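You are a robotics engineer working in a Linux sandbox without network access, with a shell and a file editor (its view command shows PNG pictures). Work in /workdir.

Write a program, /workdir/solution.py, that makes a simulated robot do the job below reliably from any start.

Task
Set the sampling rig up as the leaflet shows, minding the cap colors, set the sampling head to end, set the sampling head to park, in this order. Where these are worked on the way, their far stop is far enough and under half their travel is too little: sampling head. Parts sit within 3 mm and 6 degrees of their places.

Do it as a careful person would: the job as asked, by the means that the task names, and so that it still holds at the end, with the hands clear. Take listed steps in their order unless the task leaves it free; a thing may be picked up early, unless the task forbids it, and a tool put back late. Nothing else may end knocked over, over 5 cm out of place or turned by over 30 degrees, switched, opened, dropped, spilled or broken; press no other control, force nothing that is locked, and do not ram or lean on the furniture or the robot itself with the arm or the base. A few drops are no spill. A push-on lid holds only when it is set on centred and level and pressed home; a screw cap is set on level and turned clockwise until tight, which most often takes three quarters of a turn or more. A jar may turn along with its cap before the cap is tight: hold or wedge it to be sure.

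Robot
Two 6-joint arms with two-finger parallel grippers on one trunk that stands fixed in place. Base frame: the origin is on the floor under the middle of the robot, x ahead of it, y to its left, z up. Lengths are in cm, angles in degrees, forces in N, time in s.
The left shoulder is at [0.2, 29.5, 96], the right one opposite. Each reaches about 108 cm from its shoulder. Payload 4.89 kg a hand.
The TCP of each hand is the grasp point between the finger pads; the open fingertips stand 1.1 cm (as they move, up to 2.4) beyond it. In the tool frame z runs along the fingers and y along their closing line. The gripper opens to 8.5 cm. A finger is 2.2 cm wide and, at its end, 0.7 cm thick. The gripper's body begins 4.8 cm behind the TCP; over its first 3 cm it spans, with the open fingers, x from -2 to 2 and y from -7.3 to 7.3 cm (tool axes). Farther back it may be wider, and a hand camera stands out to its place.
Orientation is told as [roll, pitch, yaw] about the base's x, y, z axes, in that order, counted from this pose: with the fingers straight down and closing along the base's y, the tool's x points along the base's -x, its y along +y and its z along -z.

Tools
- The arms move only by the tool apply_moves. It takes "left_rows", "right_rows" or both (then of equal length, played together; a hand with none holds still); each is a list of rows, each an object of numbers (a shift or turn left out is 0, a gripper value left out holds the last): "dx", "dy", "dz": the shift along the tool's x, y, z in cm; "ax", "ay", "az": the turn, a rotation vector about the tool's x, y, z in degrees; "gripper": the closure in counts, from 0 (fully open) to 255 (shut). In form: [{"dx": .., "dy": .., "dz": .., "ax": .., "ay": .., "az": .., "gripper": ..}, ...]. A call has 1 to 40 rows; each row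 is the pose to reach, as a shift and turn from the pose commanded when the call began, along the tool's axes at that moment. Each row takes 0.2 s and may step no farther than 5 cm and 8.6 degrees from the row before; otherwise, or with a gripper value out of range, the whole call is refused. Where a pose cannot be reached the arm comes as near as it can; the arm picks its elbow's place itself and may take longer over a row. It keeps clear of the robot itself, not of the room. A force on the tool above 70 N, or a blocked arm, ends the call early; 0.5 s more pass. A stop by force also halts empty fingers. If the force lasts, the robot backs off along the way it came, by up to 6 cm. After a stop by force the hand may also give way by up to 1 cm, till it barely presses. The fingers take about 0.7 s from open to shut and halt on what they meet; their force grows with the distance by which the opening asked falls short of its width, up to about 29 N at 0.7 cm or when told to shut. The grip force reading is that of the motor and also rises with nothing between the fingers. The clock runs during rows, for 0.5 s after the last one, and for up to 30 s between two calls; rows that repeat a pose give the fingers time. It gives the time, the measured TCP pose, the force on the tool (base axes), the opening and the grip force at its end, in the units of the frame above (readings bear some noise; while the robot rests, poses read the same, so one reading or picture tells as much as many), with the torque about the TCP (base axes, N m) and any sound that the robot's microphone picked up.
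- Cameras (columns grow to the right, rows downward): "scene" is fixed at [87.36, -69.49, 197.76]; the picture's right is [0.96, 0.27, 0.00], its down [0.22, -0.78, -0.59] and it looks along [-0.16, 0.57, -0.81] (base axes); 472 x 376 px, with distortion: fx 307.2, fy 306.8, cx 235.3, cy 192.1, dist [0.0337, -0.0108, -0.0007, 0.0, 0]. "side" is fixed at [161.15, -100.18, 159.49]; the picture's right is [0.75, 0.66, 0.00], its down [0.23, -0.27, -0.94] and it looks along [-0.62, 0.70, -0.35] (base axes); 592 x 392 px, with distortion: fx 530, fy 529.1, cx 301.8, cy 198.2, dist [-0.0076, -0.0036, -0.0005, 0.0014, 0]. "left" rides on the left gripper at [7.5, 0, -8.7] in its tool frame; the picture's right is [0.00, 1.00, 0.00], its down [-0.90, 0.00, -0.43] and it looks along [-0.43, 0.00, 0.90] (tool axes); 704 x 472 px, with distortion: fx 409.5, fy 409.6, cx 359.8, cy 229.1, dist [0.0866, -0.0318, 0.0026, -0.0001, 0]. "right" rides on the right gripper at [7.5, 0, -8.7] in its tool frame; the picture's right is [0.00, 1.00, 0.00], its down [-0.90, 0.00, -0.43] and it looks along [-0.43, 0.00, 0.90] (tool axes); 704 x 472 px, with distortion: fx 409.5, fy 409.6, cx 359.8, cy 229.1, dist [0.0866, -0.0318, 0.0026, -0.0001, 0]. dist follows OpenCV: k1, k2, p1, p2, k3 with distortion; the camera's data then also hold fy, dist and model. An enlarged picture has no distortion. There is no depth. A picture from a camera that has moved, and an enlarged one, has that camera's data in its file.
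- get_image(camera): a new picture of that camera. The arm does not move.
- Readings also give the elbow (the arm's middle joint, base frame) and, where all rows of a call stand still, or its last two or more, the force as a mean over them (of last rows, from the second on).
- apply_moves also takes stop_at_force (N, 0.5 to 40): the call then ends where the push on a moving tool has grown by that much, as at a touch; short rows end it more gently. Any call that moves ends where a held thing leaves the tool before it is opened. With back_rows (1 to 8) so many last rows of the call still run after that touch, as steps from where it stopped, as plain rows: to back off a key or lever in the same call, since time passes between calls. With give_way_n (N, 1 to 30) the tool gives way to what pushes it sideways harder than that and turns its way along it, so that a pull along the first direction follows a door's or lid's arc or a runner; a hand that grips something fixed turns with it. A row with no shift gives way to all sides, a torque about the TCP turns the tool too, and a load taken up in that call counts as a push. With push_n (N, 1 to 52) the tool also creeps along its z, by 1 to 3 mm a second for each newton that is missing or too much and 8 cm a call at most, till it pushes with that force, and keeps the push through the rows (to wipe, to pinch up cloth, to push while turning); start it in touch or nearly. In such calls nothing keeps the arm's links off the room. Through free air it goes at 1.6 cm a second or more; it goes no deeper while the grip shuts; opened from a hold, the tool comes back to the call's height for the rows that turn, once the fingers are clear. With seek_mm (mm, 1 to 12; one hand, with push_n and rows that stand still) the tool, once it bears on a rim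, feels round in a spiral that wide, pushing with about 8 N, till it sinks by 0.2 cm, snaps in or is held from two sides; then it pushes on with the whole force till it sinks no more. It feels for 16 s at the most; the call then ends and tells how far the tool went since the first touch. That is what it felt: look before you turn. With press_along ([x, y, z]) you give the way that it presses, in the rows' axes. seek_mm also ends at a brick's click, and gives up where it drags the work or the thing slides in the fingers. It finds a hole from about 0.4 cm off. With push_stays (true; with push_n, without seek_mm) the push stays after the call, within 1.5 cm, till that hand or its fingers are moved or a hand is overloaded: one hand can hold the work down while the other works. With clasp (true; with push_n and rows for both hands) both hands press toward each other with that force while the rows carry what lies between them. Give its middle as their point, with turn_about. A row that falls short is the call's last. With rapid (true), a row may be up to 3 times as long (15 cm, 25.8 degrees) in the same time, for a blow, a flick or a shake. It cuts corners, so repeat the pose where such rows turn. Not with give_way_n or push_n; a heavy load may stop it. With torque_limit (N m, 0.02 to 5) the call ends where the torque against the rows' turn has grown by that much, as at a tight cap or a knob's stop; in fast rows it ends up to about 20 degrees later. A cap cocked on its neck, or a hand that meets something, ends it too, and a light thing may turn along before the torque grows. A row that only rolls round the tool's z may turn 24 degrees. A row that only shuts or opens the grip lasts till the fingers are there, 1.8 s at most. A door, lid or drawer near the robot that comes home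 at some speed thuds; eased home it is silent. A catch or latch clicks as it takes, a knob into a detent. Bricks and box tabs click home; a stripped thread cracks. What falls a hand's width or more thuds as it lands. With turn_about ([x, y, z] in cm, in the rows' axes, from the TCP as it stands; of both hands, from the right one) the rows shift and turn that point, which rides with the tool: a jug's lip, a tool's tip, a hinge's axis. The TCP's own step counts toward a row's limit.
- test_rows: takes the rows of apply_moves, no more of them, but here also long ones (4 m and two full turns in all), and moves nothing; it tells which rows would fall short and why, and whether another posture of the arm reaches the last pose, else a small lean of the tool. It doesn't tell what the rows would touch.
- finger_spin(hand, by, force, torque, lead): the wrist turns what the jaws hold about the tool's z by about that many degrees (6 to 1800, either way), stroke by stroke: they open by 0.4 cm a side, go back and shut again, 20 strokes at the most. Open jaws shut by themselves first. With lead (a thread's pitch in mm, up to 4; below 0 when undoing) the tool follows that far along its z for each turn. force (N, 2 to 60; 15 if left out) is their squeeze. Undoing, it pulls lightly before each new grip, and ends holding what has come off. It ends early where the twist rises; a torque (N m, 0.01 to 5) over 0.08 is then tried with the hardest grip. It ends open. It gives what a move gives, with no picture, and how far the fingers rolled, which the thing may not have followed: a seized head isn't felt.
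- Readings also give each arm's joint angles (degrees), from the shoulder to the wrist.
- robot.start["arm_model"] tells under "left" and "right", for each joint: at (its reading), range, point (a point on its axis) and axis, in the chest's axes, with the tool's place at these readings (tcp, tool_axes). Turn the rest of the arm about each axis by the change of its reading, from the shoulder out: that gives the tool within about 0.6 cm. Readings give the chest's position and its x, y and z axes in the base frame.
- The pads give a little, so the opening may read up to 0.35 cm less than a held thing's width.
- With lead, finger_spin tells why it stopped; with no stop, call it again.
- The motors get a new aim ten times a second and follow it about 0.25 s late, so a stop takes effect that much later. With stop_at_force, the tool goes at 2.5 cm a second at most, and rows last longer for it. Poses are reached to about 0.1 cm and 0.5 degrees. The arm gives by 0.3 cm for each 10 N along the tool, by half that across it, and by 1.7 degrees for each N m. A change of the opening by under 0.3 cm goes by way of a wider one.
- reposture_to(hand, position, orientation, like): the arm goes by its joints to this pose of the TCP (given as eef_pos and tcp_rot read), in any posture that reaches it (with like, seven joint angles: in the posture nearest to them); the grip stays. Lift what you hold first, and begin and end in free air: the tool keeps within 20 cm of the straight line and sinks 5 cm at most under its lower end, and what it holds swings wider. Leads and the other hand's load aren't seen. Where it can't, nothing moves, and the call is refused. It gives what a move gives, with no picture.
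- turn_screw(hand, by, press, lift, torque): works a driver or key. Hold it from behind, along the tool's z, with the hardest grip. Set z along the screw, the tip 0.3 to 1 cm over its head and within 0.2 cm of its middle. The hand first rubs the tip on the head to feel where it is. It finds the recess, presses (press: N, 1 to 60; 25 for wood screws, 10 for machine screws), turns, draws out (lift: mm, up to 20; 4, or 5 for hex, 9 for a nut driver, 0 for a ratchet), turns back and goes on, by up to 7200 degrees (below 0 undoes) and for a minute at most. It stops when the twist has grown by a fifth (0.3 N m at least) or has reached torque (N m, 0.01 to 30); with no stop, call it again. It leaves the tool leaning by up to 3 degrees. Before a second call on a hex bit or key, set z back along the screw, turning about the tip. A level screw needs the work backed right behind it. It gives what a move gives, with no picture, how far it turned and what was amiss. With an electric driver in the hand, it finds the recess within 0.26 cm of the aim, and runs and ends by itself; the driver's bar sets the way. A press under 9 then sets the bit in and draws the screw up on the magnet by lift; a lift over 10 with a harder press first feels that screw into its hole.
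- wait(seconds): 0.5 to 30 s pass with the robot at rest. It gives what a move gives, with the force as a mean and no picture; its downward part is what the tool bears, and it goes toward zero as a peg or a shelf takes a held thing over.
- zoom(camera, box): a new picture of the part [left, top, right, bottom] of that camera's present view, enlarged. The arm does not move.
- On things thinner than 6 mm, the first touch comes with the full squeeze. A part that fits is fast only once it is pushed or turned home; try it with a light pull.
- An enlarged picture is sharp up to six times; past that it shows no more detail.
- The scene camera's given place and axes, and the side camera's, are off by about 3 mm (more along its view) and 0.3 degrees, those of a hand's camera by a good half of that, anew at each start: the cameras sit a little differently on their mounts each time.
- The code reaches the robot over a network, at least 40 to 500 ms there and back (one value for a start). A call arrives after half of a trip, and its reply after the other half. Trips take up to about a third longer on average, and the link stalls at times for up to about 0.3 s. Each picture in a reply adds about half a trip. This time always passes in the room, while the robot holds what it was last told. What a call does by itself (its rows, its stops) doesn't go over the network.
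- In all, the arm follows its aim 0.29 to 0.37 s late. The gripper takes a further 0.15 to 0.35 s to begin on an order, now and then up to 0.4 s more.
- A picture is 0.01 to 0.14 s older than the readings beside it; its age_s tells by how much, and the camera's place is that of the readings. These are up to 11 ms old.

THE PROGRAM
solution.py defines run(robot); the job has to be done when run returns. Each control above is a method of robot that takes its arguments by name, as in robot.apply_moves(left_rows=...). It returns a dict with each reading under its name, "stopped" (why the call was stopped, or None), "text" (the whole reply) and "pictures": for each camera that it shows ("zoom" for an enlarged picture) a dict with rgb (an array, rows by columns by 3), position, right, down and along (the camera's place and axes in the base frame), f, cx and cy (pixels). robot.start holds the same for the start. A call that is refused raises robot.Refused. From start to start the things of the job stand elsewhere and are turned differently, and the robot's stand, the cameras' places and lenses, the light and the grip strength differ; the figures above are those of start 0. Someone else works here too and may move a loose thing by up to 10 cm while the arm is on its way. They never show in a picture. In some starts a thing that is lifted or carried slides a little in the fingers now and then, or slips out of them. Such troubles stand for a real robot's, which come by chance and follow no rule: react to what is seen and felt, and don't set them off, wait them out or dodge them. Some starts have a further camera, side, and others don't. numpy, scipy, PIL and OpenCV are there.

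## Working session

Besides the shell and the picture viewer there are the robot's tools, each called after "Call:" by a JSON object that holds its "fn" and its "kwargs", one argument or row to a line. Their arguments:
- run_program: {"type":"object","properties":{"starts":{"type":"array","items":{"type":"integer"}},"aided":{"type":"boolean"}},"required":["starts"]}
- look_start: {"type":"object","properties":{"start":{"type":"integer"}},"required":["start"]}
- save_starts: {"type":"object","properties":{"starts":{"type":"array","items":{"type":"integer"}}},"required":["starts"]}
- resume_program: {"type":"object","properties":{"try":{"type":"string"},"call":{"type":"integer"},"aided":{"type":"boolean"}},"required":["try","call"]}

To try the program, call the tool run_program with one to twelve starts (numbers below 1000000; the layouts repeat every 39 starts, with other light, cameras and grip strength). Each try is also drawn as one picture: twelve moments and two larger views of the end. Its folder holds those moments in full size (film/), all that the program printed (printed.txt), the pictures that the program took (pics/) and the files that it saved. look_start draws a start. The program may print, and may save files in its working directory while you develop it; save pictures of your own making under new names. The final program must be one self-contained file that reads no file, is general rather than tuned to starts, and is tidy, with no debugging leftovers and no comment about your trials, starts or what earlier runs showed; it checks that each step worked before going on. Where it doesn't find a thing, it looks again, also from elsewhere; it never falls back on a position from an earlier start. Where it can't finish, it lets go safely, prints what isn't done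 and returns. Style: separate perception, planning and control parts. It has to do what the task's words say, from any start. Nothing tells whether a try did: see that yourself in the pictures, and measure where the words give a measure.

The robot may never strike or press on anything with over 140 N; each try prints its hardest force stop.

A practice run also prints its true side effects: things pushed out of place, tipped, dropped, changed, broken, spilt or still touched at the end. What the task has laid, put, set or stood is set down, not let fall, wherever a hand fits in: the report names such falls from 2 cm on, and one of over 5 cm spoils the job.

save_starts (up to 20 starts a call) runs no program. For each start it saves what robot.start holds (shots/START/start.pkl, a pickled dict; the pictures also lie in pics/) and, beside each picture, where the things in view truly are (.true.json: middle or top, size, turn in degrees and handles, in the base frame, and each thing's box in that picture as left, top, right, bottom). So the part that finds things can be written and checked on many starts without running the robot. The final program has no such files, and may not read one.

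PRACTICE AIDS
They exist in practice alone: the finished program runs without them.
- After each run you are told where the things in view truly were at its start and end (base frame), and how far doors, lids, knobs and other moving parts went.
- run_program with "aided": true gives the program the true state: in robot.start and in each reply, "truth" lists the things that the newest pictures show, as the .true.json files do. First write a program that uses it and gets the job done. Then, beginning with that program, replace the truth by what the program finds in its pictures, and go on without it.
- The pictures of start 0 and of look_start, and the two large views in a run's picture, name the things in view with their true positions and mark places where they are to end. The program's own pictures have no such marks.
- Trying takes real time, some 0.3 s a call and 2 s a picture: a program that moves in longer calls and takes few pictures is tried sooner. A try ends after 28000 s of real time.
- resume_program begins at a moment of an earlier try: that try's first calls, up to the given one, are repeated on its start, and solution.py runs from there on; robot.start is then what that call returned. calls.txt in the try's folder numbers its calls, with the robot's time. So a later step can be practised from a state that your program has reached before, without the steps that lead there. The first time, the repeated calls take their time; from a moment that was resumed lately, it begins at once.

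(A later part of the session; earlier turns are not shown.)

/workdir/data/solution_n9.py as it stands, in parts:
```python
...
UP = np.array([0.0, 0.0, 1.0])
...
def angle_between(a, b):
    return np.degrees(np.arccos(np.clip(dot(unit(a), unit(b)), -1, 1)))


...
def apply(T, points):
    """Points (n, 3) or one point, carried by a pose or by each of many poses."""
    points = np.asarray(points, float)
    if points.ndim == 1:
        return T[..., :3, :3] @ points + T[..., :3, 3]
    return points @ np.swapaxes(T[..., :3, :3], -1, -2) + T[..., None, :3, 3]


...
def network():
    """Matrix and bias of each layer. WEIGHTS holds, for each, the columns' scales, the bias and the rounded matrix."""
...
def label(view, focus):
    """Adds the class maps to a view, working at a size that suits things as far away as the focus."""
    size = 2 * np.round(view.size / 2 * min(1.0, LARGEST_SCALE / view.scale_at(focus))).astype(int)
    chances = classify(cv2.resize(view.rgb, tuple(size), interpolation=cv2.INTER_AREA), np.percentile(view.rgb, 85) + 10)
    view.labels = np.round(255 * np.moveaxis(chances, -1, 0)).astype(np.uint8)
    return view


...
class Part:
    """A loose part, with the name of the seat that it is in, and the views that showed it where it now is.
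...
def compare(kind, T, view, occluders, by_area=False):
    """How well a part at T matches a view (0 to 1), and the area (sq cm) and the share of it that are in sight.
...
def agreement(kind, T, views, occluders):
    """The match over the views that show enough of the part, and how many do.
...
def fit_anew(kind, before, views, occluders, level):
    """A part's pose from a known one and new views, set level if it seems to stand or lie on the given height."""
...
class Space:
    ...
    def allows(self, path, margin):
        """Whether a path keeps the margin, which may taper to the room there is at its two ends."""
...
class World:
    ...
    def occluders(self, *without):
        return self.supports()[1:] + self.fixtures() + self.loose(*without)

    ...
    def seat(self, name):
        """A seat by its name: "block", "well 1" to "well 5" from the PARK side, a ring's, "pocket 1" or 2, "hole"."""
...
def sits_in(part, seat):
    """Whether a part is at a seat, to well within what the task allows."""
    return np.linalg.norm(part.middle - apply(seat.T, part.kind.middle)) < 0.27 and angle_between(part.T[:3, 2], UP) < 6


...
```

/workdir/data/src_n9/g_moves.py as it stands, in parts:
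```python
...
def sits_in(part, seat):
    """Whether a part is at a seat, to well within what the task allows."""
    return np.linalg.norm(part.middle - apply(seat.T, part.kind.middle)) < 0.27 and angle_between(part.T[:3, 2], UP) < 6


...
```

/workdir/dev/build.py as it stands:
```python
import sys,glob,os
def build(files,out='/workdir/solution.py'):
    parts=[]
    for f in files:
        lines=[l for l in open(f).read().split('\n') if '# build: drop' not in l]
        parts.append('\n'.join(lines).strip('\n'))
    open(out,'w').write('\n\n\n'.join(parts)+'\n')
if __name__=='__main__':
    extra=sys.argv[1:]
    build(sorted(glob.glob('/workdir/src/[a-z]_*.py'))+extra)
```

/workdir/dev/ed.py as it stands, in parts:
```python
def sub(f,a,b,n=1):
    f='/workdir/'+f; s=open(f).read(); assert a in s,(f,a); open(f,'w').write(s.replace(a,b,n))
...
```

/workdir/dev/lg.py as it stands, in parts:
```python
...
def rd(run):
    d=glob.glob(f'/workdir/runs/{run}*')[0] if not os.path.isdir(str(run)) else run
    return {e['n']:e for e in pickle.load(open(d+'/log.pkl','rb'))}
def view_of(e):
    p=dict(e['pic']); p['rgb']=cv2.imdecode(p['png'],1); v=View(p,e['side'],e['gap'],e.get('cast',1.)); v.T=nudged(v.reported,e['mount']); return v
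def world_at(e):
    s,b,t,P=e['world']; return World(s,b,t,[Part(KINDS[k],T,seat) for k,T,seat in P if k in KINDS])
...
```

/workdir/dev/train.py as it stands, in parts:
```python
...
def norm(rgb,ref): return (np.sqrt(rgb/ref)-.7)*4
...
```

View /workdir/v/a.png

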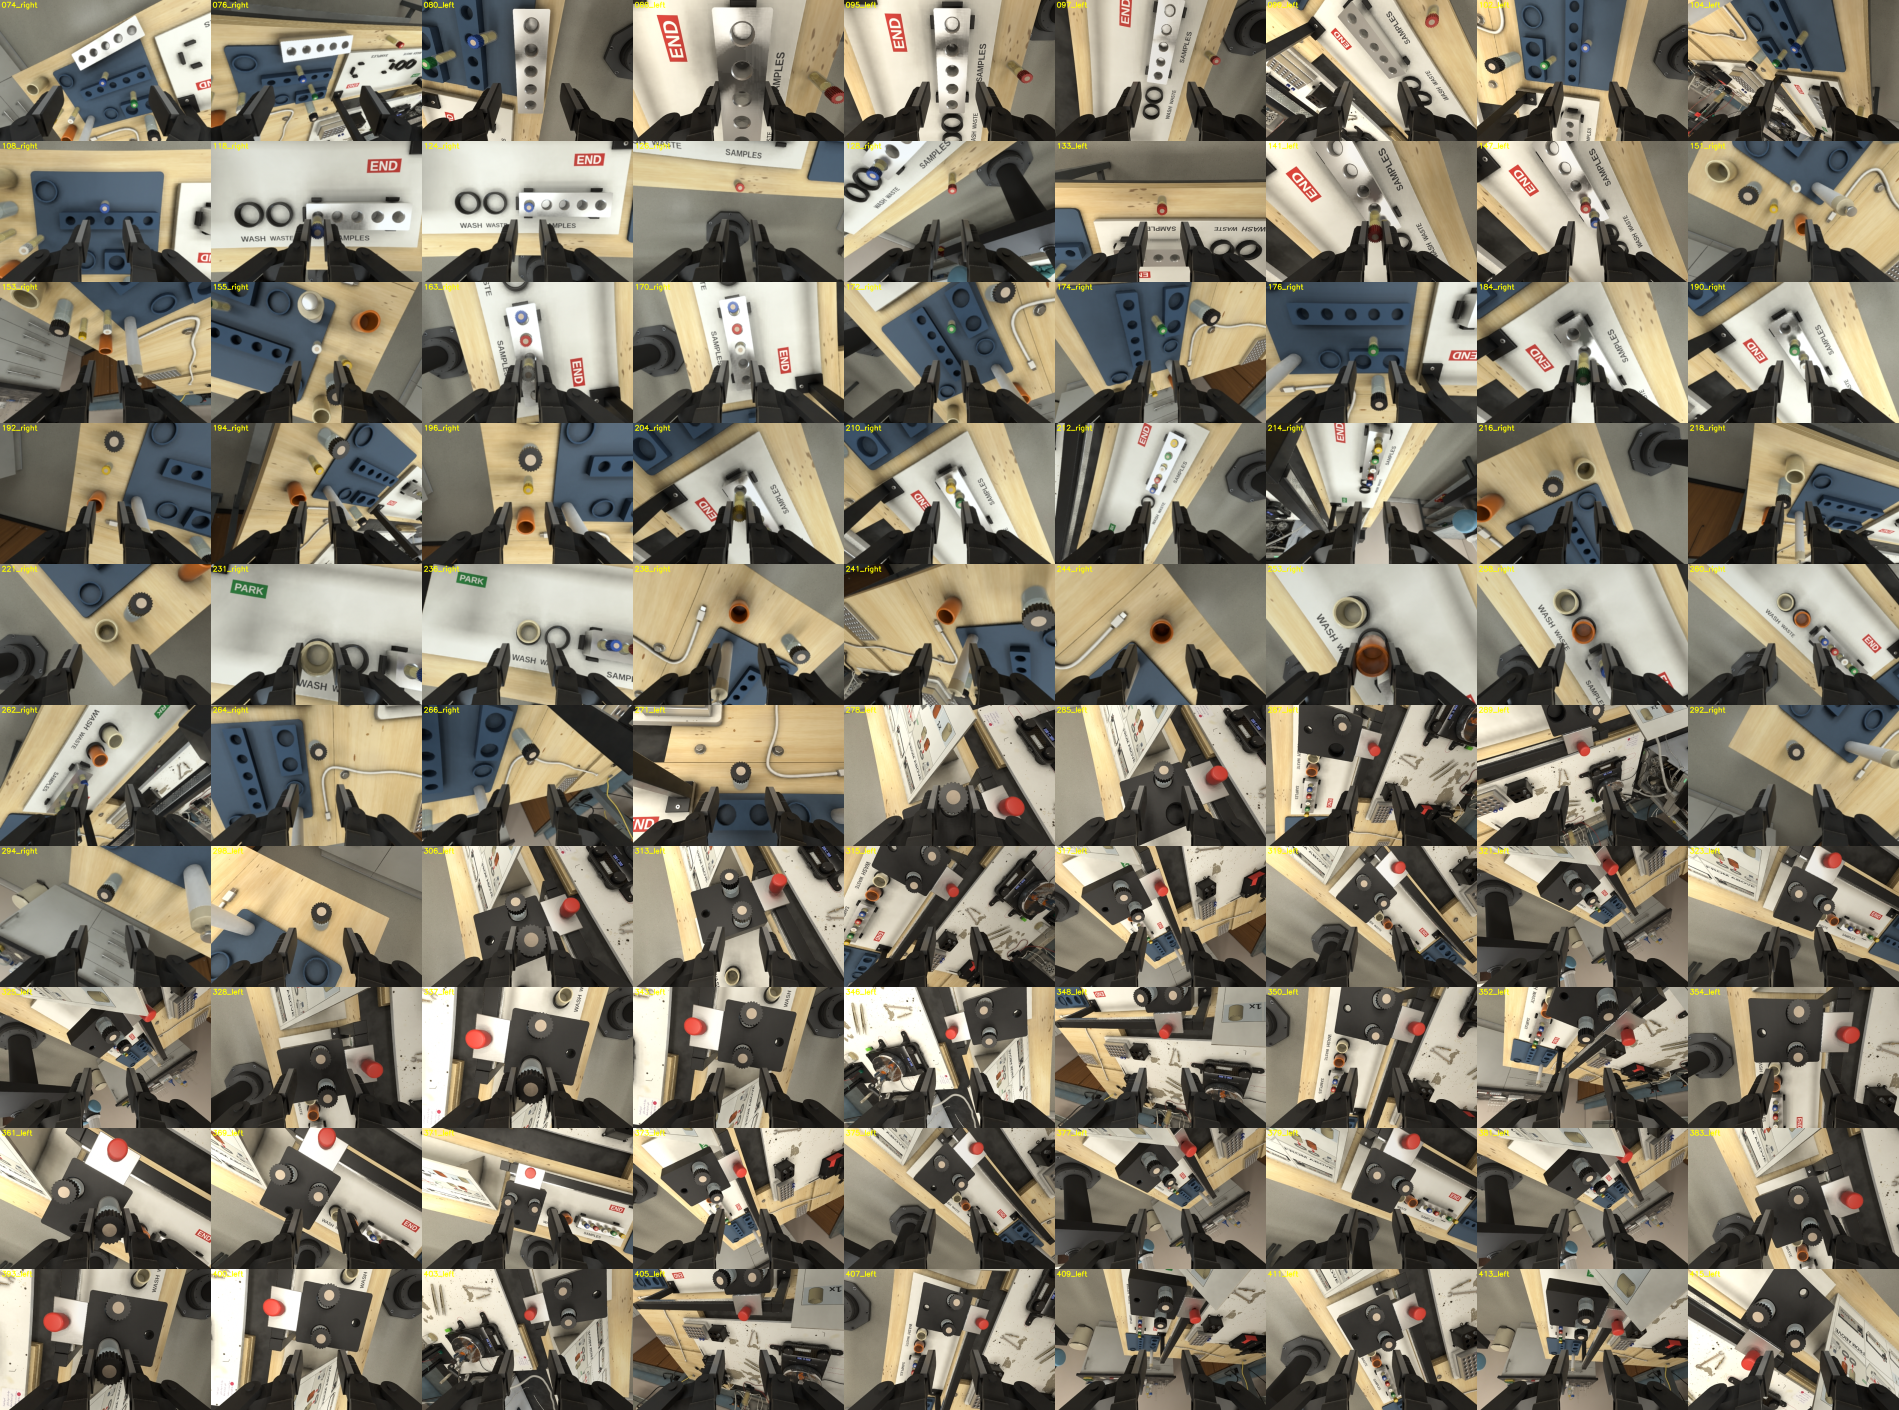

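```bash
cd /workdir; cat dev/spy.py; sed -n 1,200p dev/lg.py | cut -c1-260; python3 dev/build.py dev/spy.py
```

```text
from k_job import *  # build: drop
import os, pickle, time, traceback
LIMIT, began = globals().get('LIMIT', 3300), time.time()
_run = run
np.set_printoptions(precision=2, suppress=True, linewidth=200)


def run(robot):
    log, notes, state = [], [], dict(job=None, t=0, n=0)

    def say(*a):
        notes.append(f"[{state['n']} {state['t']:.0f}s] " + " ".join(str(x) for x in a))
        open("notes.txt", "a").write(notes[-1] + "\n")

    class Spy:
        Refused, start = robot.Refused, robot.start

        def __getattr__(self, name):
            def call(**kw):
                if time.time() - began > LIMIT or os.path.exists("/workdir/STOP"):
                    raise RuntimeError("out of practice time")
                r = getattr(robot, name)(**kw)
                state["n"] += 1
                state["t"] = r.get("t", state["t"])
                state["truth"] = r.get("truth", [])
                job = state["job"]
                cell = job.cell
                if name in ("zoom", "get_image"):
                    pic = dict(list(r["pictures"].values())[0])
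                    rgb = pic.pop("rgb")
                    pic["png"] = cv2.imencode(".png", rgb, [cv2.IMWRITE_PNG_COMPRESSION, 1])[1]
                    w, arm = cell.world, cell.arms[kw["camera"]]
                    import sys
                    f, names = sys._getframe(), []
                    while f:
                        names.append(f.f_code.co_name)
                        f = f.f_back
                    tag = next((n for n in names[2:] if n not in ("picture",)), "")
                    log.append(dict(n=state["n"], tag=tag, side=arm.side, pic=pic, truth=r.get("truth", []), gap=arm.gap, tool=arm.T, mount=arm.mount_error, cast=arm.cast,
                                    world=w and (w.stage, w.board, w.travel, [(p.kind.name, p.T, p.seat) for p in w.parts]),
                                    load=cell.load and (cell.load[0].kind.name, cell.load[1])))
                else:
                    side = "left" if "left_rows" in kw else "right" if "right_rows" in kw else cell.arm.side
                    log.append(dict(n=state["n"], tag=name, side=side, opts={k: v for k, v in kw.items() if "rows" not in k}, rows=len(kw.get(side + "_rows", [])),
                                    reply={k: v for k, v in r.items() if k not in ("pictures",) and not k.startswith(OTHER[side])}))
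                    if r["stopped"] and not kw.get("stop_at_force") and not kw.get("seek_mm"):
                        say("STOPPED", r["stopped"])
                return r
            return call

    def true_of(part, T=None):
        words = {"rinse vial": "rinse", "cream cup": "cream", "orange cup": "orange", "block": "five-well", "syringe": "syringe"}
        word = words.get(part.kind.name, part.kind.name.split()[0] + "-capped scr")
        T = part.T if T is None else T
        middle = apply(T, part.kind.middle)
        c = [t for t in state.get("truth", []) if word in t["name"]]
        if not c:
            return ""
        t = min(c, key=lambda t: np.linalg.norm(middle - t["centre"]))
        return f"err {middle - t['centre']} tilt {angle_between(T[:3, 2], UP):.1f}/{t['tilt']}"

    Spy.say, Spy.true_of = staticmethod(say), staticmethod(true_of)

    def wrap_(cls, name, after):
        f = getattr(cls, name)

        def g(self, *a, **k):
            try:
                r = f(self, *a, **k)
            except Trouble as e:
                if not isinstance(e, NoWay) or name != "go":
                    say(name, "raised", e)
                raise
            text = after(self, r, *a)
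            if text is not None:
                say(name, text)
            return r
        setattr(cls, name, g)

    def tl(T):
        return round(angle_between(T[:3, 2], -UP))
    init = Job.__init__

    def init2(self, r):
        init(self, r)
        state["job"] = self
    Job.__init__ = init2
    wrap_(Scout, "calibrate", lambda s, r, *a: f"{s.world.stage[:3, 3]} {azimuth_of(s.world.stage[:3, 0]):.2f} {s.cell.usable}")
    wrap_(Scout, "find_head", lambda s, r: f"{s.world.travel:.2f}")
    wrap_(Scout, "search", lambda s, r, v, *a: f"{len(v)} views, missing {s.missing()}")
    wrap_(Scout, "lose", lambda s, r, p: f"{p.kind.name} {p.middle} {true_of(p)}")
    wrap_(Scout, "study", lambda s, r, p: None if r else f"{p.kind.name} {r} {true_of(p)}")
    wrap_(Scout, "confirm", lambda s, r, p: f"{p.kind.name} {r} {true_of(p)}")
    wrap_(Scout, "look_in_hand", lambda s, r: f"gap {s.cell.arm.gap} {true_of(s.cell.load[0], s.cell.arm.T @ s.cell.load[1])}")
    wrap_(Scout, "inspect", lambda s, r, ps: "; ".join(f"{p.kind.name} {p.seat} {true_of(p)}" for p in ps))
    wrap_(Planner, "next_move", lambda s, m, p, *a: f"{p.kind.name} " + (f"[{m.part.kind.name}] {m.side} tilts {tl(m.pick)}/{tl(m.place)} to {m.seat.name} cost {m.cost:.1f} open {m.opening:.1f}" if m else "none"))
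    wrap_(Planner, "way_to_free", lambda s, m, p: f"{p.kind.name} {apply(inverse(s.world.stage), p.middle)} {m and (m[0], [o.kind.name for o in m[1]], m[2])}")
    wrap_(Planner, "slide", lambda s, m, *a: f"{m and (m[0], tl(m[1]), m[2:])}")
    wrap_(Handler, "close_in", lambda s, r, T, *a: f"gap {s.cell.arm.gap} off {s.cell.arm.T[:3, 3] - T[:3, 3]} F {s.cell.arm.force}")
    wrap_(Handler, "lower", lambda s, r, seat, T: f"{r} off {s.cell.arm.T[:3, 3] - T[:3, 3]} F {s.cell.arm.force}")
    wrap_(Handler, "release", lambda s, r, seat: f"{seat.name}")
    wrap_(Arm, "press_down", lambda s, r, *a: f"{s.T[:3, 3]} F {s.force}")
    for name in ("put_down", "hover", "pick_up", "slide_to", "empty_hand", "draw_head"):
        wrap_(Handler, name, lambda *a: None)
    import builtins
    globals()["print"] = lambda *a: (say("PRINT", *a), builtins.print(*a) if str(a[0])[:4] in ("Done", "Stop", "Whil") or str(a[0])[0].isdigit() else None)
    try:
        _run(Spy())
    except Exception:
        builtins.print("".join(traceback.format_exc().splitlines(True)[-1 if "practice time" in traceback.format_exc() else -8:]))
        notes.append(traceback.format_exc())
    pickle.dump(log, open("log.pkl", "wb"))
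    open("notes.txt", "w").write("\n".join(notes) + "\n")
    print(state["n"], "calls", sum("pic" in e for e in log), "pictures", round(time.process_time()), "s cpu", round(time.time() - began), "s real")
import sys,os,glob,pickle; sys.path[:0]=['/workdir/src','/workdir/dev']
os.environ['OPENBLAS_NUM_THREADS']='1'
from g_moves import *
np.set_printoptions(precision=2,suppress=True,linewidth=200)
def rd(run):
    d=glob.glob(f'/workdir/runs/{run}*')[0] if not os.path.isdir(str(run)) else run
    return {e['n']:e for e in pickle.load(open(d+'/log.pkl','rb'))}
def view_of(e):
    p=dict(e['pic']); p['rgb']=cv2.imdecode(p['png'],1); v=View(p,e['side'],e['gap'],e.get('cast',1.)); v.T=nudged(v.reported,e['mount']); return v
def world_at(e):
    s,b,t,P=e['world']; return World(s,b,t,[Part(KINDS[k],T,seat) for k,T,seat in P if k in KINDS])
PAL=np.array([(0,0,0),(255,0,0),(255,255,0),(0,255,0),(0,80,255),(255,255,255),(0,255,255),(90,0,140),(170,120,255),(255,230,170),(255,120,0),(255,0,255),(150,150,150),(0,120,120),(120,255,120),(255,150,150),(120,120,0),(255,255,120),(120,60,0)],np.uint8)
def draw(v,solids,img=None,col=(0,255,0)):
    img=v.rgb.copy() if img is None else img
    for s in solids:
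        c=s.corners()
        if ((c-v.eye)@v.T[:3,2]).min()<1: continue
        h=cv2.convexHull(np.round(v.project(c)*8).astype(np.int32)); cv2.polylines(img,[h],True,col,1,cv2.LINE_AA,3)
    return img
def lab(v,focus):
    label(v,focus); return cv2.resize(PAL[v.labels.argmax(0)],tuple(v.size),interpolation=cv2.INTER_NEAREST)
def sheet(imgs,cols,name='v/a.png',scale=1.):
    h,w=imgs[0].shape[:2]; imgs=[cv2.resize(i,(int(w*scale),int(h*scale)),interpolation=cv2.INTER_AREA) for i in imgs]
    imgs+=[0*imgs[0]]*(-len(imgs)%cols)
    cv2.imwrite('/workdir/'+name,np.vstack([np.hstack(imgs[k:k+cols]) for k in range(0,len(imgs),cols)])[...,::-1])
def tag(img,t):
    img=np.ascontiguousarray(img); cv2.putText(img,str(t),(5,24),0,0.8,(255,255,0),2); return img
if __name__=='__main__':
    L=rd(sys.argv[1]); mode=sys.argv[2]; ns=[]
    for a in sys.argv[3:]:
        ns+=list(range(int(a.split('-')[0]),int(a.split('-')[-1])+1))
    ns=[n for n in ns if n in L]
    if mode=='m':
        for n in ns:
            e=L[n]; s=e['side']
            if 'reply' in e:
                r=e['reply']; print(n,e['tag'],s[0],e['rows'],e['opts'],r['t'],r[s+'_eef_pos'],r[s+'_tcp_rot'],'F',r[s+'_wrist_force'],r[s+'_wrist_torque'],'g',r[s+'_finger_gap'],r[s+'_grasp_force'],(r['stopped'] or '')[:60],{k:v for k,v in r.items() if 'mean'
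            else: print(n,'pic',e['tag'])
    elif mode=='t':
        for n in ns: print(n,L[n].get('reply',{}).get('text'))
    else:
        out=[]
        for n in ns:
            e=L[n]
            if 'pic' not in e: continue
            v=view_of(e); w=world_at(e)
            if e['load']:
                p=Part(KINDS[e['load'][0]],e['tool']@e['load'][1]); w.parts=[p]
            out.append(tag(draw(v,w.loose()) if 'o' in mode else v.rgb.copy(),n))
            if 'l' in mode:
                d=v.T[:3,2]; focus=v.eye+d*(v.eye[2]-93)/max(-d[2],.3) if not e['load'] else p.middle
                out.append(lab(v,focus))
        sheet(out,2 if len(out)<=4 else 4 if 'l' in mode else 3,scale=1 if len(out)<=4 else .55 if 'l' in mode else .66)
```

Call:
{"fn": "run_program", "kwargs": {
  "starts": [1591],
  "aided": true
}}

```text
start 1591: the program ran to its end; ended at 1009 s after 383 calls; force stops 0; side effects: none; picture: runs/033_start1591/film.png
truly, at the start (base frame, cm): sampling rig stage middle [79.5, 17.5, 99.4], turned -90.0 degrees; five-well block middle [67.0, -14.7, 92.5], turned -85.0 degrees; green-capped screening vial middle [80.4, -14.2, 93.6], turned -71.0 degrees; white-capped screening vial middle [79.6, -30.3, 93.6], turned 34.0 degrees; yellow-capped screening vial middle [78.6, -35.6, 93.0], turned -174.0 degrees; red-capped screening vial middle [65.9, 6.4, 93.0], turned -10.0 degrees; blue-capped screening vial middle [73.2, -18.2, 93.6], turned 174.0 degrees; black-capped rinse vial middle [74.1, -35.4, 93.8], turned 0.0 degrees; black-capped rinse vial middle [89.4, -13.3, 93.8], turned 81.0 degrees; cream wash cup middle [68.8, -35.0, 92.8], turned 15.0 degrees; orange waste cup middle [85.8, -36.1, 92.8], turned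 118.0 degrees; sampling syringe middle [84.1, -28.3, 97.8], turned -90.0 degrees; sampling head middle [80.2, 33.7, 106.9], slid to 0.0 (shut 0.0, open 32.4)
truly, at the end (base frame, cm): sampling rig stage middle [79.5, 17.5, 99.4], turned -90.0 degrees; five-well block middle [75.5, 5.6, 93.4], turned -90.0 degrees; green-capped screening vial middle [75.5, 2.7, 95.0], turned -11.0 degrees; white-capped screening vial middle [75.5, 5.6, 95.0], turned 91.0 degrees; yellow-capped screening vial middle [75.5, -0.1, 95.0], turned -114.0 degrees; red-capped screening vial middle [75.5, 8.5, 95.0], turned 50.0 degrees; blue-capped screening vial middle [75.5, 11.5, 95.0], turned -63.0 degrees; black-capped rinse vial middle [80.7, 30.9, 108.8], turned 133.0 degrees; black-capped rinse vial middle [80.7, 36.5, 108.8], turned 90.0 degrees; cream wash cup middle [75.5, 22.5, 94.2], turned -24.0 degrees; orange waste cup middle [75.5, 17.7, 94.2], turned -142.0 degrees; sampling syringe middle [75.5, 33.7, 104.7], turned -70.0 degrees; sampling head middle [80.2, 33.7, 106.9], slid to -0.0 (shut 0.0, open 32.4)
truly, parts that move: sampling head slides from 0 (shut) to 324 (open) mm: 0 at the start, 0 to 324 on the way, -0 at the end; stir knob turns from 0 (shut) to 270 (open) degrees: 0 at the start, 0 to 0 on the way, 0 at the end; heat knob turns from 0 (shut) to 270 (open) degrees: 0 at the start, 0 to 0 on the way, 0 at the end; hotplate power switch turns from -12 (shut) to 12 (open) degrees: 12 at the start, 12 to 12 on the way, 12 at the end
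Done: the rig is set up, and its head has been at END and is back at PARK.
383 calls 119 pictures 72 s cpu 928 s real
```

```bash
cd /workdir; cp data/solution_n9.py solution.py; grep -nE "inspect|find_head|calibrate|rinse" runs/033_start1591/notes.txt | cut -c1-260; ls runs/032_start1591/pics | sed -n 170,176p; cat runs/032_start1591/pics/319_left.json | tr -d ' \n' | cut -c1-600; sed -n 1,50p src/c_views.py | grep -n "def __init__" -A16
```

```text
1:[33 87s] calibrate [79.54 17.47 92.16] -0.12 ['left', 'right']
2:[37 96s] find_head 0.00
10:[76 190s] inspect block block err [0.01 0.08 0.06] tilt 0.0/0
44:[177 440s] inspect blue vial well 1 err [ 0.03 -0.02  0.11] tilt 0.0/0; red vial well 2 err [0.02 0.08 0.11] tilt 0.0/0; white vial well 3 err [0.01 0.08 0.11] tilt 0.0/0; green vial well 4 err [0.01 0.08 0.11] tilt 0.0/0; yellow vial well 5 err [ 0.   -0.0
57:[221 561s] inspect cream cup wash ring err [ 0.05 -0.02  0.06] tilt 0.0/0; orange cup waste ring err [ 0.04 -0.02  0.06] tilt 0.0/0
58:[225 570s] next_move rinse vial [rinse vial] left tilts 45/45 to pocket 1 cost 1.9 open 4.8
59:[229 589s] confirm rinse vial True err [-0.02  0.05  0.06] tilt 0.0/0
64:[245 629s] find_head 0.00
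65:[250 643s] next_move rinse vial [rinse vial] left tilts 45/45 to pocket 2 cost 2.1 open 4.8
66:[253 656s] confirm rinse vial True err [0.01 0.04 0.06] tilt 0.0/0
73:[272 709s] find_head 0.00
74:[276 715s] inspect rinse vial None err [-0.09  0.3   0.18] tilt 1.3/0; rinse vial None err [-0.24 -0.11  0.05] tilt 4.6/0
75:[280 723s] next_move rinse vial [rinse vial] left tilts 15/15 to pocket 1 cost 0.2 open 4.8
76:[283 738s] confirm rinse vial True err [-0.15 -0.02  0.06] tilt 4.3/0
83:[300 792s] find_head 0.64
84:[308 806s] inspect rinse vial pocket 1 err [0.13 0.03 0.06] tilt 0.0/0; rinse vial pocket 2 err [0.11 0.03 0.06] tilt 0.0/0
91:[332 882s] find_head 0.61
92:[336 888s] inspect syringe hole err [ 0.07 -0.03  0.06] tilt 0.0/0
95:[349 927s] find_head 32.37
98:[362 967s] find_head 0.00
99:[366 974s] inspect block block err [0.01 0.08 0.06] tilt 0.0/0
100:[370 981s] inspect blue vial well 1 err [ 0.03 -0.02  0.11] tilt 0.0/0; red vial well 2 err [0.02 0.08 0.11] tilt 0.0/0; white vial well 3 err [0.01 0.08 0.11] tilt 0.0/0; green vial well 4 err [0.01 0.08 0.11] tilt 0.0/0; yellow vial well 5 err [ 0.   -0.
101:[374 989s] inspect cream cup wash ring err [ 0.05 -0.02  0.06] tilt 0.0/0; orange cup waste ring err [ 0.04 -0.02  0.06] tilt 0.0/0
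102:[378 996s] inspect rinse vial pocket 1 err [ 0.13 -0.03  0.06] tilt 0.0/0; rinse vial pocket 2 err [ 0.12 -0.03  0.06] tilt 0.0/0
103:[382 1003s] inspect syringe hole err [ 0.07 -0.02  0.06] tilt 0.0/0
306_left.png
313_left.json
313_left.png
315_left.json
315_left.png
317_left.json
317_left.png
{"position":[81.86,39.66,135.55],"right":[0.7054,-0.6953,0.1378],"down":[-0.6894,-0.6275,0.3619],"along":[-0.1652,-0.3502,-0.922],"f":409.5,"cx":359.8,"cy":229.1,"fy":409.6,"dist":[0.0866,-0.0318,0.0026,-0.0001,0],"model":"radial","age_s":0.026}
28:    def __init__(self, picture, camera, gap=FULL_GAP, cast=1.0):
29-        self.camera = camera
30-        self.f, self.centre = float(picture["f"]), np.array([picture["cx"], picture["cy"]], float) - 0.5
31-        self.rgb = without_cast(picture["rgb"], cast)
32-        if np.any(picture.get("dist", 0)):
33-            def matrix(fx, fy):
34-                return np.array([[fx, 0, self.centre[0]], [0, fy, self.centre[1]], [0, 0, 1]])
35-            dist, lens = np.array(picture["dist"], float), matrix(self.f, picture.get("fy", self.f))
36-            self.f *= max(1.0, 1.0 + dist[0] + dist[1])
37-            maps = cv2.initUndistortRectifyMap(lens, dist, None, matrix(self.f, self.f), self.rgb.shape[1::-1], cv2.CV_32FC1)
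38-            self.rgb = cv2.remap(self.rgb, *maps, cv2.INTER_CUBIC, borderMode=cv2.BORDER_REPLICATE)
39-        axes = np.stack([picture["right"], picture["down"], picture["along"]], axis=1)
40-        self.reported = pose(picture["position"], Rotation.from_matrix(axes).as_matrix())
41-        self.T = self.reported
42-        self.size = np.array(self.rgb.shape[1::-1])
43-        self.gap = gap
44-
```

```bash
cd /workdir; python3 dev/lg.py 033_start1591 ol 273-280; cat > dev/z1.py <<'E'
from lg import *
L=rd('033_start1591')
for ns in ((274,276),(278,280),(302,304,306,308),(376,378)):
    ns=[n for n in ns if 'pic' in L[n]]
    w=world_at(L[ns[0]]); P=[p for p in w.parts if p.kind.name=='rinse vial']
    V=[label(view_of(L[n]),np.mean([p.middle for p in P],0)) for n in ns]
    print(ns,[L[n]['tag'] for n in ns],L[ns[0]]['mount'],w.travel)
    for name in ('pocket 1','pocket 2'):
        s=w.seat(name); p=min(P,key=lambda p:np.linalg.norm(p.T[:3,3]-s.T[:3,3])); occ=w.occluders(p)
        T=fit_anew(p.kind,s.T,V,occ,s.T[2,3])
        print(name,[np.round(compare(p.kind,s.T,v,occ),2) for v in V],[np.round(compare(p.kind,T,v,occ),2) for v in V],apply(T,p.kind.middle)-apply(s.T,p.kind.middle),angle_between(T[:3,2],UP))
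E
python3 dev/z1.py
```

```text
[274, 276] ['inspect', 'inspect'] [-0.18 -0.03  0.17 -0.   -0.02 -0.11] 0.0
pocket 1 [array([0.7 , 8.38, 0.98]), array([ 0.8 , 12.59,  0.76])] [array([0.8 , 8.28, 0.98]), array([ 0.87, 12.69,  0.77])] [-0.23  0.22  0.  ] 0.0005944582562889457
pocket 2 [array([ 0.76, 10.04,  0.9 ]), array([ 0.76, 11.09,  0.65])] [array([0.89, 9.99, 0.9 ]), array([ 0.86, 10.74,  0.63])] [-0.3   0.12 -0.  ] 0.0007171734202373906
[278, 280] ['study', 'study'] [-0.18 -0.03  0.17 -0.   -0.02 -0.11] 0.0
pocket 1 [array([0.79, 9.58, 0.94]), array([ 0.83, 12.74,  0.76])] [array([0.86, 9.58, 0.94]), array([ 0.91, 12.69,  0.76])] [-0.24  0.2   0.  ] 0.000854037421569201
pocket 2 [array([ 0.8 , 11.69,  0.87]), array([ 0.73, 10.49,  0.6 ])] [array([ 0.9 , 11.49,  0.86]), array([0.84, 9.93, 0.57])] [-0.27  0.17 -0.  ] 0.0004030471783742102
[302, 304, 306, 308] ['study', 'study', 'inspect', 'inspect'] [-0.18 -0.03  0.17 -0.   -0.02 -0.11] 0.6405522488775179
pocket 1 [array([ 0.88, 10.24,  0.85]), array([ 0.92, 11.74,  0.69]), array([0.86, 9.78, 0.88]), array([ 0.92, 12.39,  0.75])] [array([ 0.91, 10.19,  0.84]), array([ 0.91, 12.09,  0.71]), array([0.89, 9.78, 0.89]), array([ 0.93, 12.29,  0.74])] [-0.14  0.04 -0.  ] 0.0031803522141655056
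pocket 2 [array([0.85, 9.58, 0.93]), array([ 0.91, 12.64,  0.76]), array([0.78, 8.53, 0.95]), array([ 0.9 , 12.85,  0.76])] [array([0.89, 9.58, 0.93]), array([ 0.92, 12.64,  0.76]), array([0.82, 8.53, 0.96]), array([ 0.9 , 12.85,  0.76])] [-0.09  0.02 -0.  ] 0.0032345581644387545
[376, 378] ['inspect', 'inspect'] [-0.18 -0.03  0.17 -0.   -0.02 -0.11] 0.0
pocket 1 [array([0.85, 9.83, 0.89]), array([ 0.85, 11.09,  0.66])] [array([0.91, 9.78, 0.89]), array([ 0.88, 11.29,  0.67])] [-0.18  0.15  0.  ] 0.0013877730171205638
pocket 2 [array([0.78, 8.13, 0.98]), array([ 0.88, 12.69,  0.77])] [array([0.8 , 8.23, 0.98]), array([ 0.92, 12.74,  0.77])] [-0.13  0.11  0.  ] 0.001541260790154689
```

View /workdir/v/a.png

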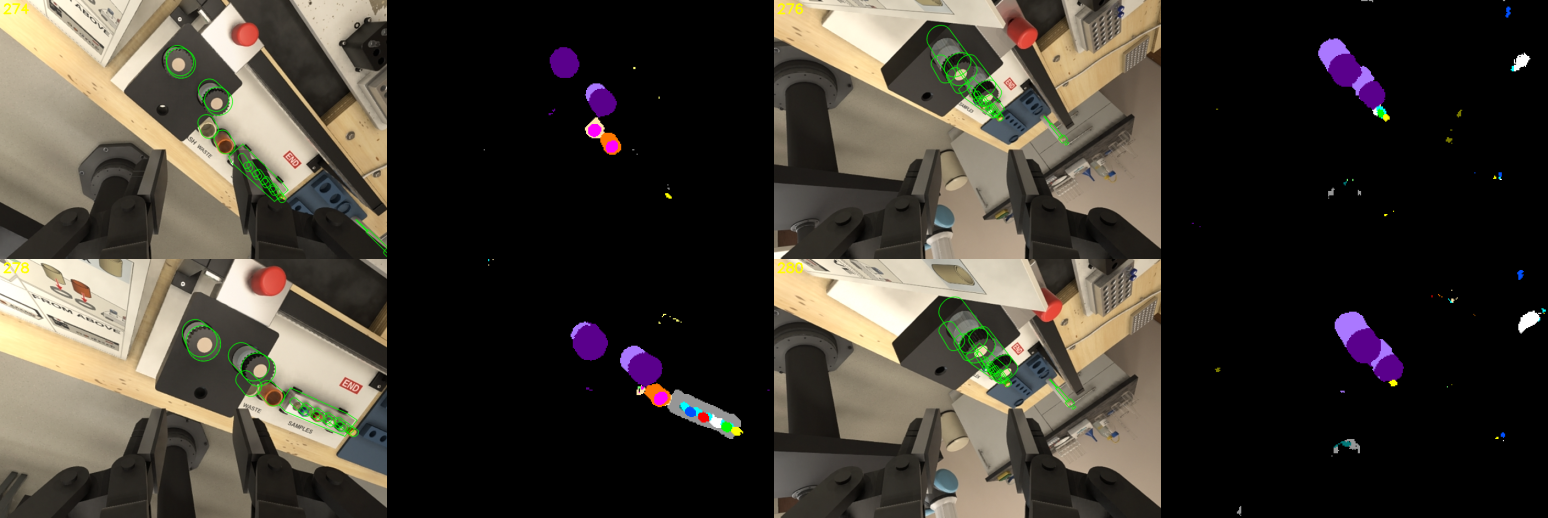

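```bash
cd /workdir; grep -nE "WELL_DEPTH|POCKET_DEPTH|RING_HEIGHT|STOP_HEIGHT|HUB_HEIGHT" src/b_shapes.py | head -5; grep -n "sits_in" src/*.py
cd dev && python3 - <<'E'
from ed import *
sub('src/g_moves.py','''    """Whether a part is at a seat, to well within what the task allows."""
    return np.linalg.norm(part.middle - apply(seat.T, part.kind.middle)) < 0.27 and angle_between(part.T[:3, 2], UP) < 6
''','''    """Whether a part is at a seat as the task asks. A deep seat's wall centres what has sunk in, so there depth counts most."""
    offset, sideways = part.middle - apply(seat.T, part.kind.middle), 0.5 if seat.depth > 1 else 1.0
    return np.linalg.norm(offset * [sideways, sideways, 1]) < 0.27 and angle_between(part.T[:3, 2], UP) < 6
''')
E
cd ..; grep -h "inspect" runs/0{19,20,21,22,24,25,26,27,28,30,31}_*/notes.txt | grep " None " | tr ';' '\n' | grep None | sed 's/.*inspect//' | cut -c1-110 | head -40
```

```text
133:RING_RADIUS, RING_HEIGHT, STOP_HEIGHT = 2.05, 0.92, 0.88
134:RINGS = [cylinder("ring", RING_RADIUS, (0, RING_HEIGHT), seat) for seat in CUP_SEATS.values()]
137:         for solid in (box("stop", (2.07, 2.75), (5.2, 6.8), (0, STOP_HEIGHT)),
138:                       box("stop", (2.07, 2.75), (-6.8, -5.2), (0, STOP_HEIGHT)),
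139:                       box("stop", (-1.2, 1.2), (7.57, 8.25), (0, STOP_HEIGHT)))]
src/g_moves.py:133:def sits_in(part, seat):
src/i_scout.py:278:        if at_seat > 0.5 and (sits_in(part, seat) or at_seat > as_fitted - 0.07):
 white vial None err [ 0.34  0.24 -0.07] tilt 13.4/0
 blue vial None err [-0.15  0.64  0.33] tilt 17.9/0
 cream cup None err [-0.21  0.07  0.02] tilt 0.0/0
 red vial None err [ 0.03  0.06 -0.07] tilt 6.7/0
 green vial None err [-0.06 -0.18 -0.14] tilt 2.6/0
 green vial None err [-0.07 -0.16 -0.18] tilt 3.1/0
 green vial None err [-0.06 -0.15 -0.15] tilt 3.3/0
 green vial None err [ 0.01 -0.29 -0.15] tilt 4.4/0
 green vial None err [-0.03 -0.19 -0.16] tilt 2.5/0
 green vial None err [-0.   -0.22 -0.18] tilt 2.7/0
 green vial None err [-0.02 -0.18 -0.15] tilt 1.9/0
 block None err [-0.2  -0.08  0.1 ] tilt 0.0/0
 red vial None err [ 0.18 -0.03 -0.01] tilt 6.5/0
 red vial None err [ 0.16 -0.02  0.01] tilt 7.4/0
 red vial None err [-0.21  0.07  0.11] tilt 8.9/0
 green vial None err [-0.16 -0.13 -0.07] tilt 3.9/0
 blue vial None err [ 0.13  0.14 -0.03] tilt 8.2/0
 blue vial None err [ 0.09  0.2  -0.08] tilt 7.2/0grep: runs/024_*/notes.txt: No such file or directory
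grep: runs/025_*/notes.txt: No such file or directory
grep: runs/026_*/notes.txt: No such file or directory
```

```bash
cd /workdir; grep -nE "^[A-Z_, ]*(WELL_DEPTH|POCKET_DEPTH|HUB_HEIGHT)" src/*.py; ls runs/*/log.pkl | wc -l; cat > dev/z2.py <<'E'
from lg import *
import time
t0=time.time(); R={}
for f in sorted(glob.glob('/workdir/runs/*/log.pkl'))[::-1][int(sys.argv[1])::2]:
    if time.time()-t0>130: break
    try: L=rd(os.path.dirname(f))
    except Exception: continue
    E=[e for e in L.values() if 'pic' in e]
    groups=[list(g) for t,g in itertools.groupby(E,lambda e:e['tag']) if t=='inspect']
    done=set()
    for g in groups:
        if len(g)>4 or len(g)<2: continue
        w=world_at(g[0]); new=[p for p in w.parts if p.seat and p.seat not in done]
        if not new: continue
        done|={p.seat for p in new}
        V=[label(view_of(e),np.mean([p.middle for p in new],0)) for e in g]
        for p in new:
            s=w.seat(p.seat); occ=w.occluders(p)
            cv=[v for v in V if compare(p.kind,p.T,v,occ)[0]>.5 and compare(p.kind,p.T,v,occ)[1]>.4*p.kind.width**2]; cv=cv if len(cv)>1 else V
            T=fit_anew(p.kind,p.T,cv,occ,s.T[2,3]); d=apply(T,p.kind.middle)-apply(s.T,p.kind.middle)
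            a,b=(agreement(p.kind,X,cv,occ)[0] for X in (s.T,T))
            R.setdefault(p.seat.split()[-1] if 'ring' in p.seat else p.seat.split()[0],[]).append((np.hypot(*d[:2]),abs(d[2]),angle_between(T[:3,2],UP),1-a,b-a))
            if not(a>.5 and (sits_in(Part(p.kind,T),s) or a>b-.07)): print('REJECT',f[14:-8],g[0]['n'],p.seat,d,angle_between(T[:3,2],UP),a,b)
for k,v in R.items(): print(k,len(v),'median',np.median(v,0),'90%',np.percentile(v,90,0),'max',np.max(v,0))
E
(python3 dev/z2.py 0 > /tmp/z0 & python3 dev/z2.py 1 > /tmp/z1; wait); cat /tmp/z0 /tmp/z1
```

```text
src/b_shapes.py:153:POCKET_DEPTH = 2.45
src/b_shapes.py:199:WELL_PITCH, WELL_DEPTH = 2.9, 2.0
src/b_shapes.py:201:HUB_HEIGHT = 9.8
78
block 7 median [0.08 0.   0.01 0.09 0.01] 90% [0.19 0.   0.01 0.12 0.05] max [0.22 0.   0.01 0.14 0.06]
well 25 median [0.09 0.   0.   0.19 0.  ] 90% [ 0.32  0.05 11.49  0.26  0.04] max [ 0.69  0.19 20.63  0.29  0.07]
ring 10 median [0.1  0.   0.   0.16 0.03] 90% [0.18 0.02 0.15 0.2  0.07] max [0.22 0.2  1.46 0.23 0.1 ]
pocket 8 median [0.14 0.   0.   0.12 0.01] 90% [0.32 0.04 2.31 0.24 0.09] max [0.33 0.13 7.7  0.25 0.12]
hole 4 median [0.07 0.   0.   0.19 0.01] 90% [0.09 0.   0.   0.21 0.02] max [0.1  0.   0.   0.22 0.02]
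block 6 median [0.09 0.   0.01 0.09 0.02] 90% [0.15 0.   0.01 0.12 0.03] max [0.17 0.   0.01 0.13 0.03]
well 20 median [0.1  0.   0.   0.2  0.01] 90% [0.2  0.04 7.03 0.25 0.03] max [0.29 0.09 9.24 0.26 0.05]
ring 6 median [0.09 0.   0.   0.15 0.02] 90% [0.12 0.   0.   0.16 0.03] max [0.13 0.   0.   0.17 0.03]
pocket 6 median [0.06 0.   0.   0.13 0.01] 90% [0.19 0.09 2.41 0.17 0.01] max [0.27 0.17 4.83 0.17 0.01]
hole 3 median [0.02 0.   0.   0.23 0.  ] 90% [0.05 0.   0.   0.23 0.02] max [0.06 0.   0.   0.23 0.02]
```

```bash
cd /workdir; python3 dev/build.py; python3 -c "import solution; solution.network(); print('ok')"; diff solution.py data/solution_n9.py; cp solution.py data/solution_n9b.py; rm -rf data/src_n9b; cp -r src data/src_n9b; sync
```

```text
ok
1498,1500c1498,1499
<     """Whether a part is at a seat as the task asks. A deep seat's wall centres what has sunk in, so there depth counts most."""
<     offset, sideways = part.middle - apply(seat.T, part.kind.middle), 0.5 if seat.depth > 1 else 1.0
<     return np.linalg.norm(offset * [sideways, sideways, 1]) < 0.27 and angle_between(part.T[:3, 2], UP) < 6
---
>     """Whether a part is at a seat, to well within what the task allows."""
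>     return np.linalg.norm(part.middle - apply(seat.T, part.kind.middle)) < 0.27 and angle_between(part.T[:3, 2], UP) < 6
```

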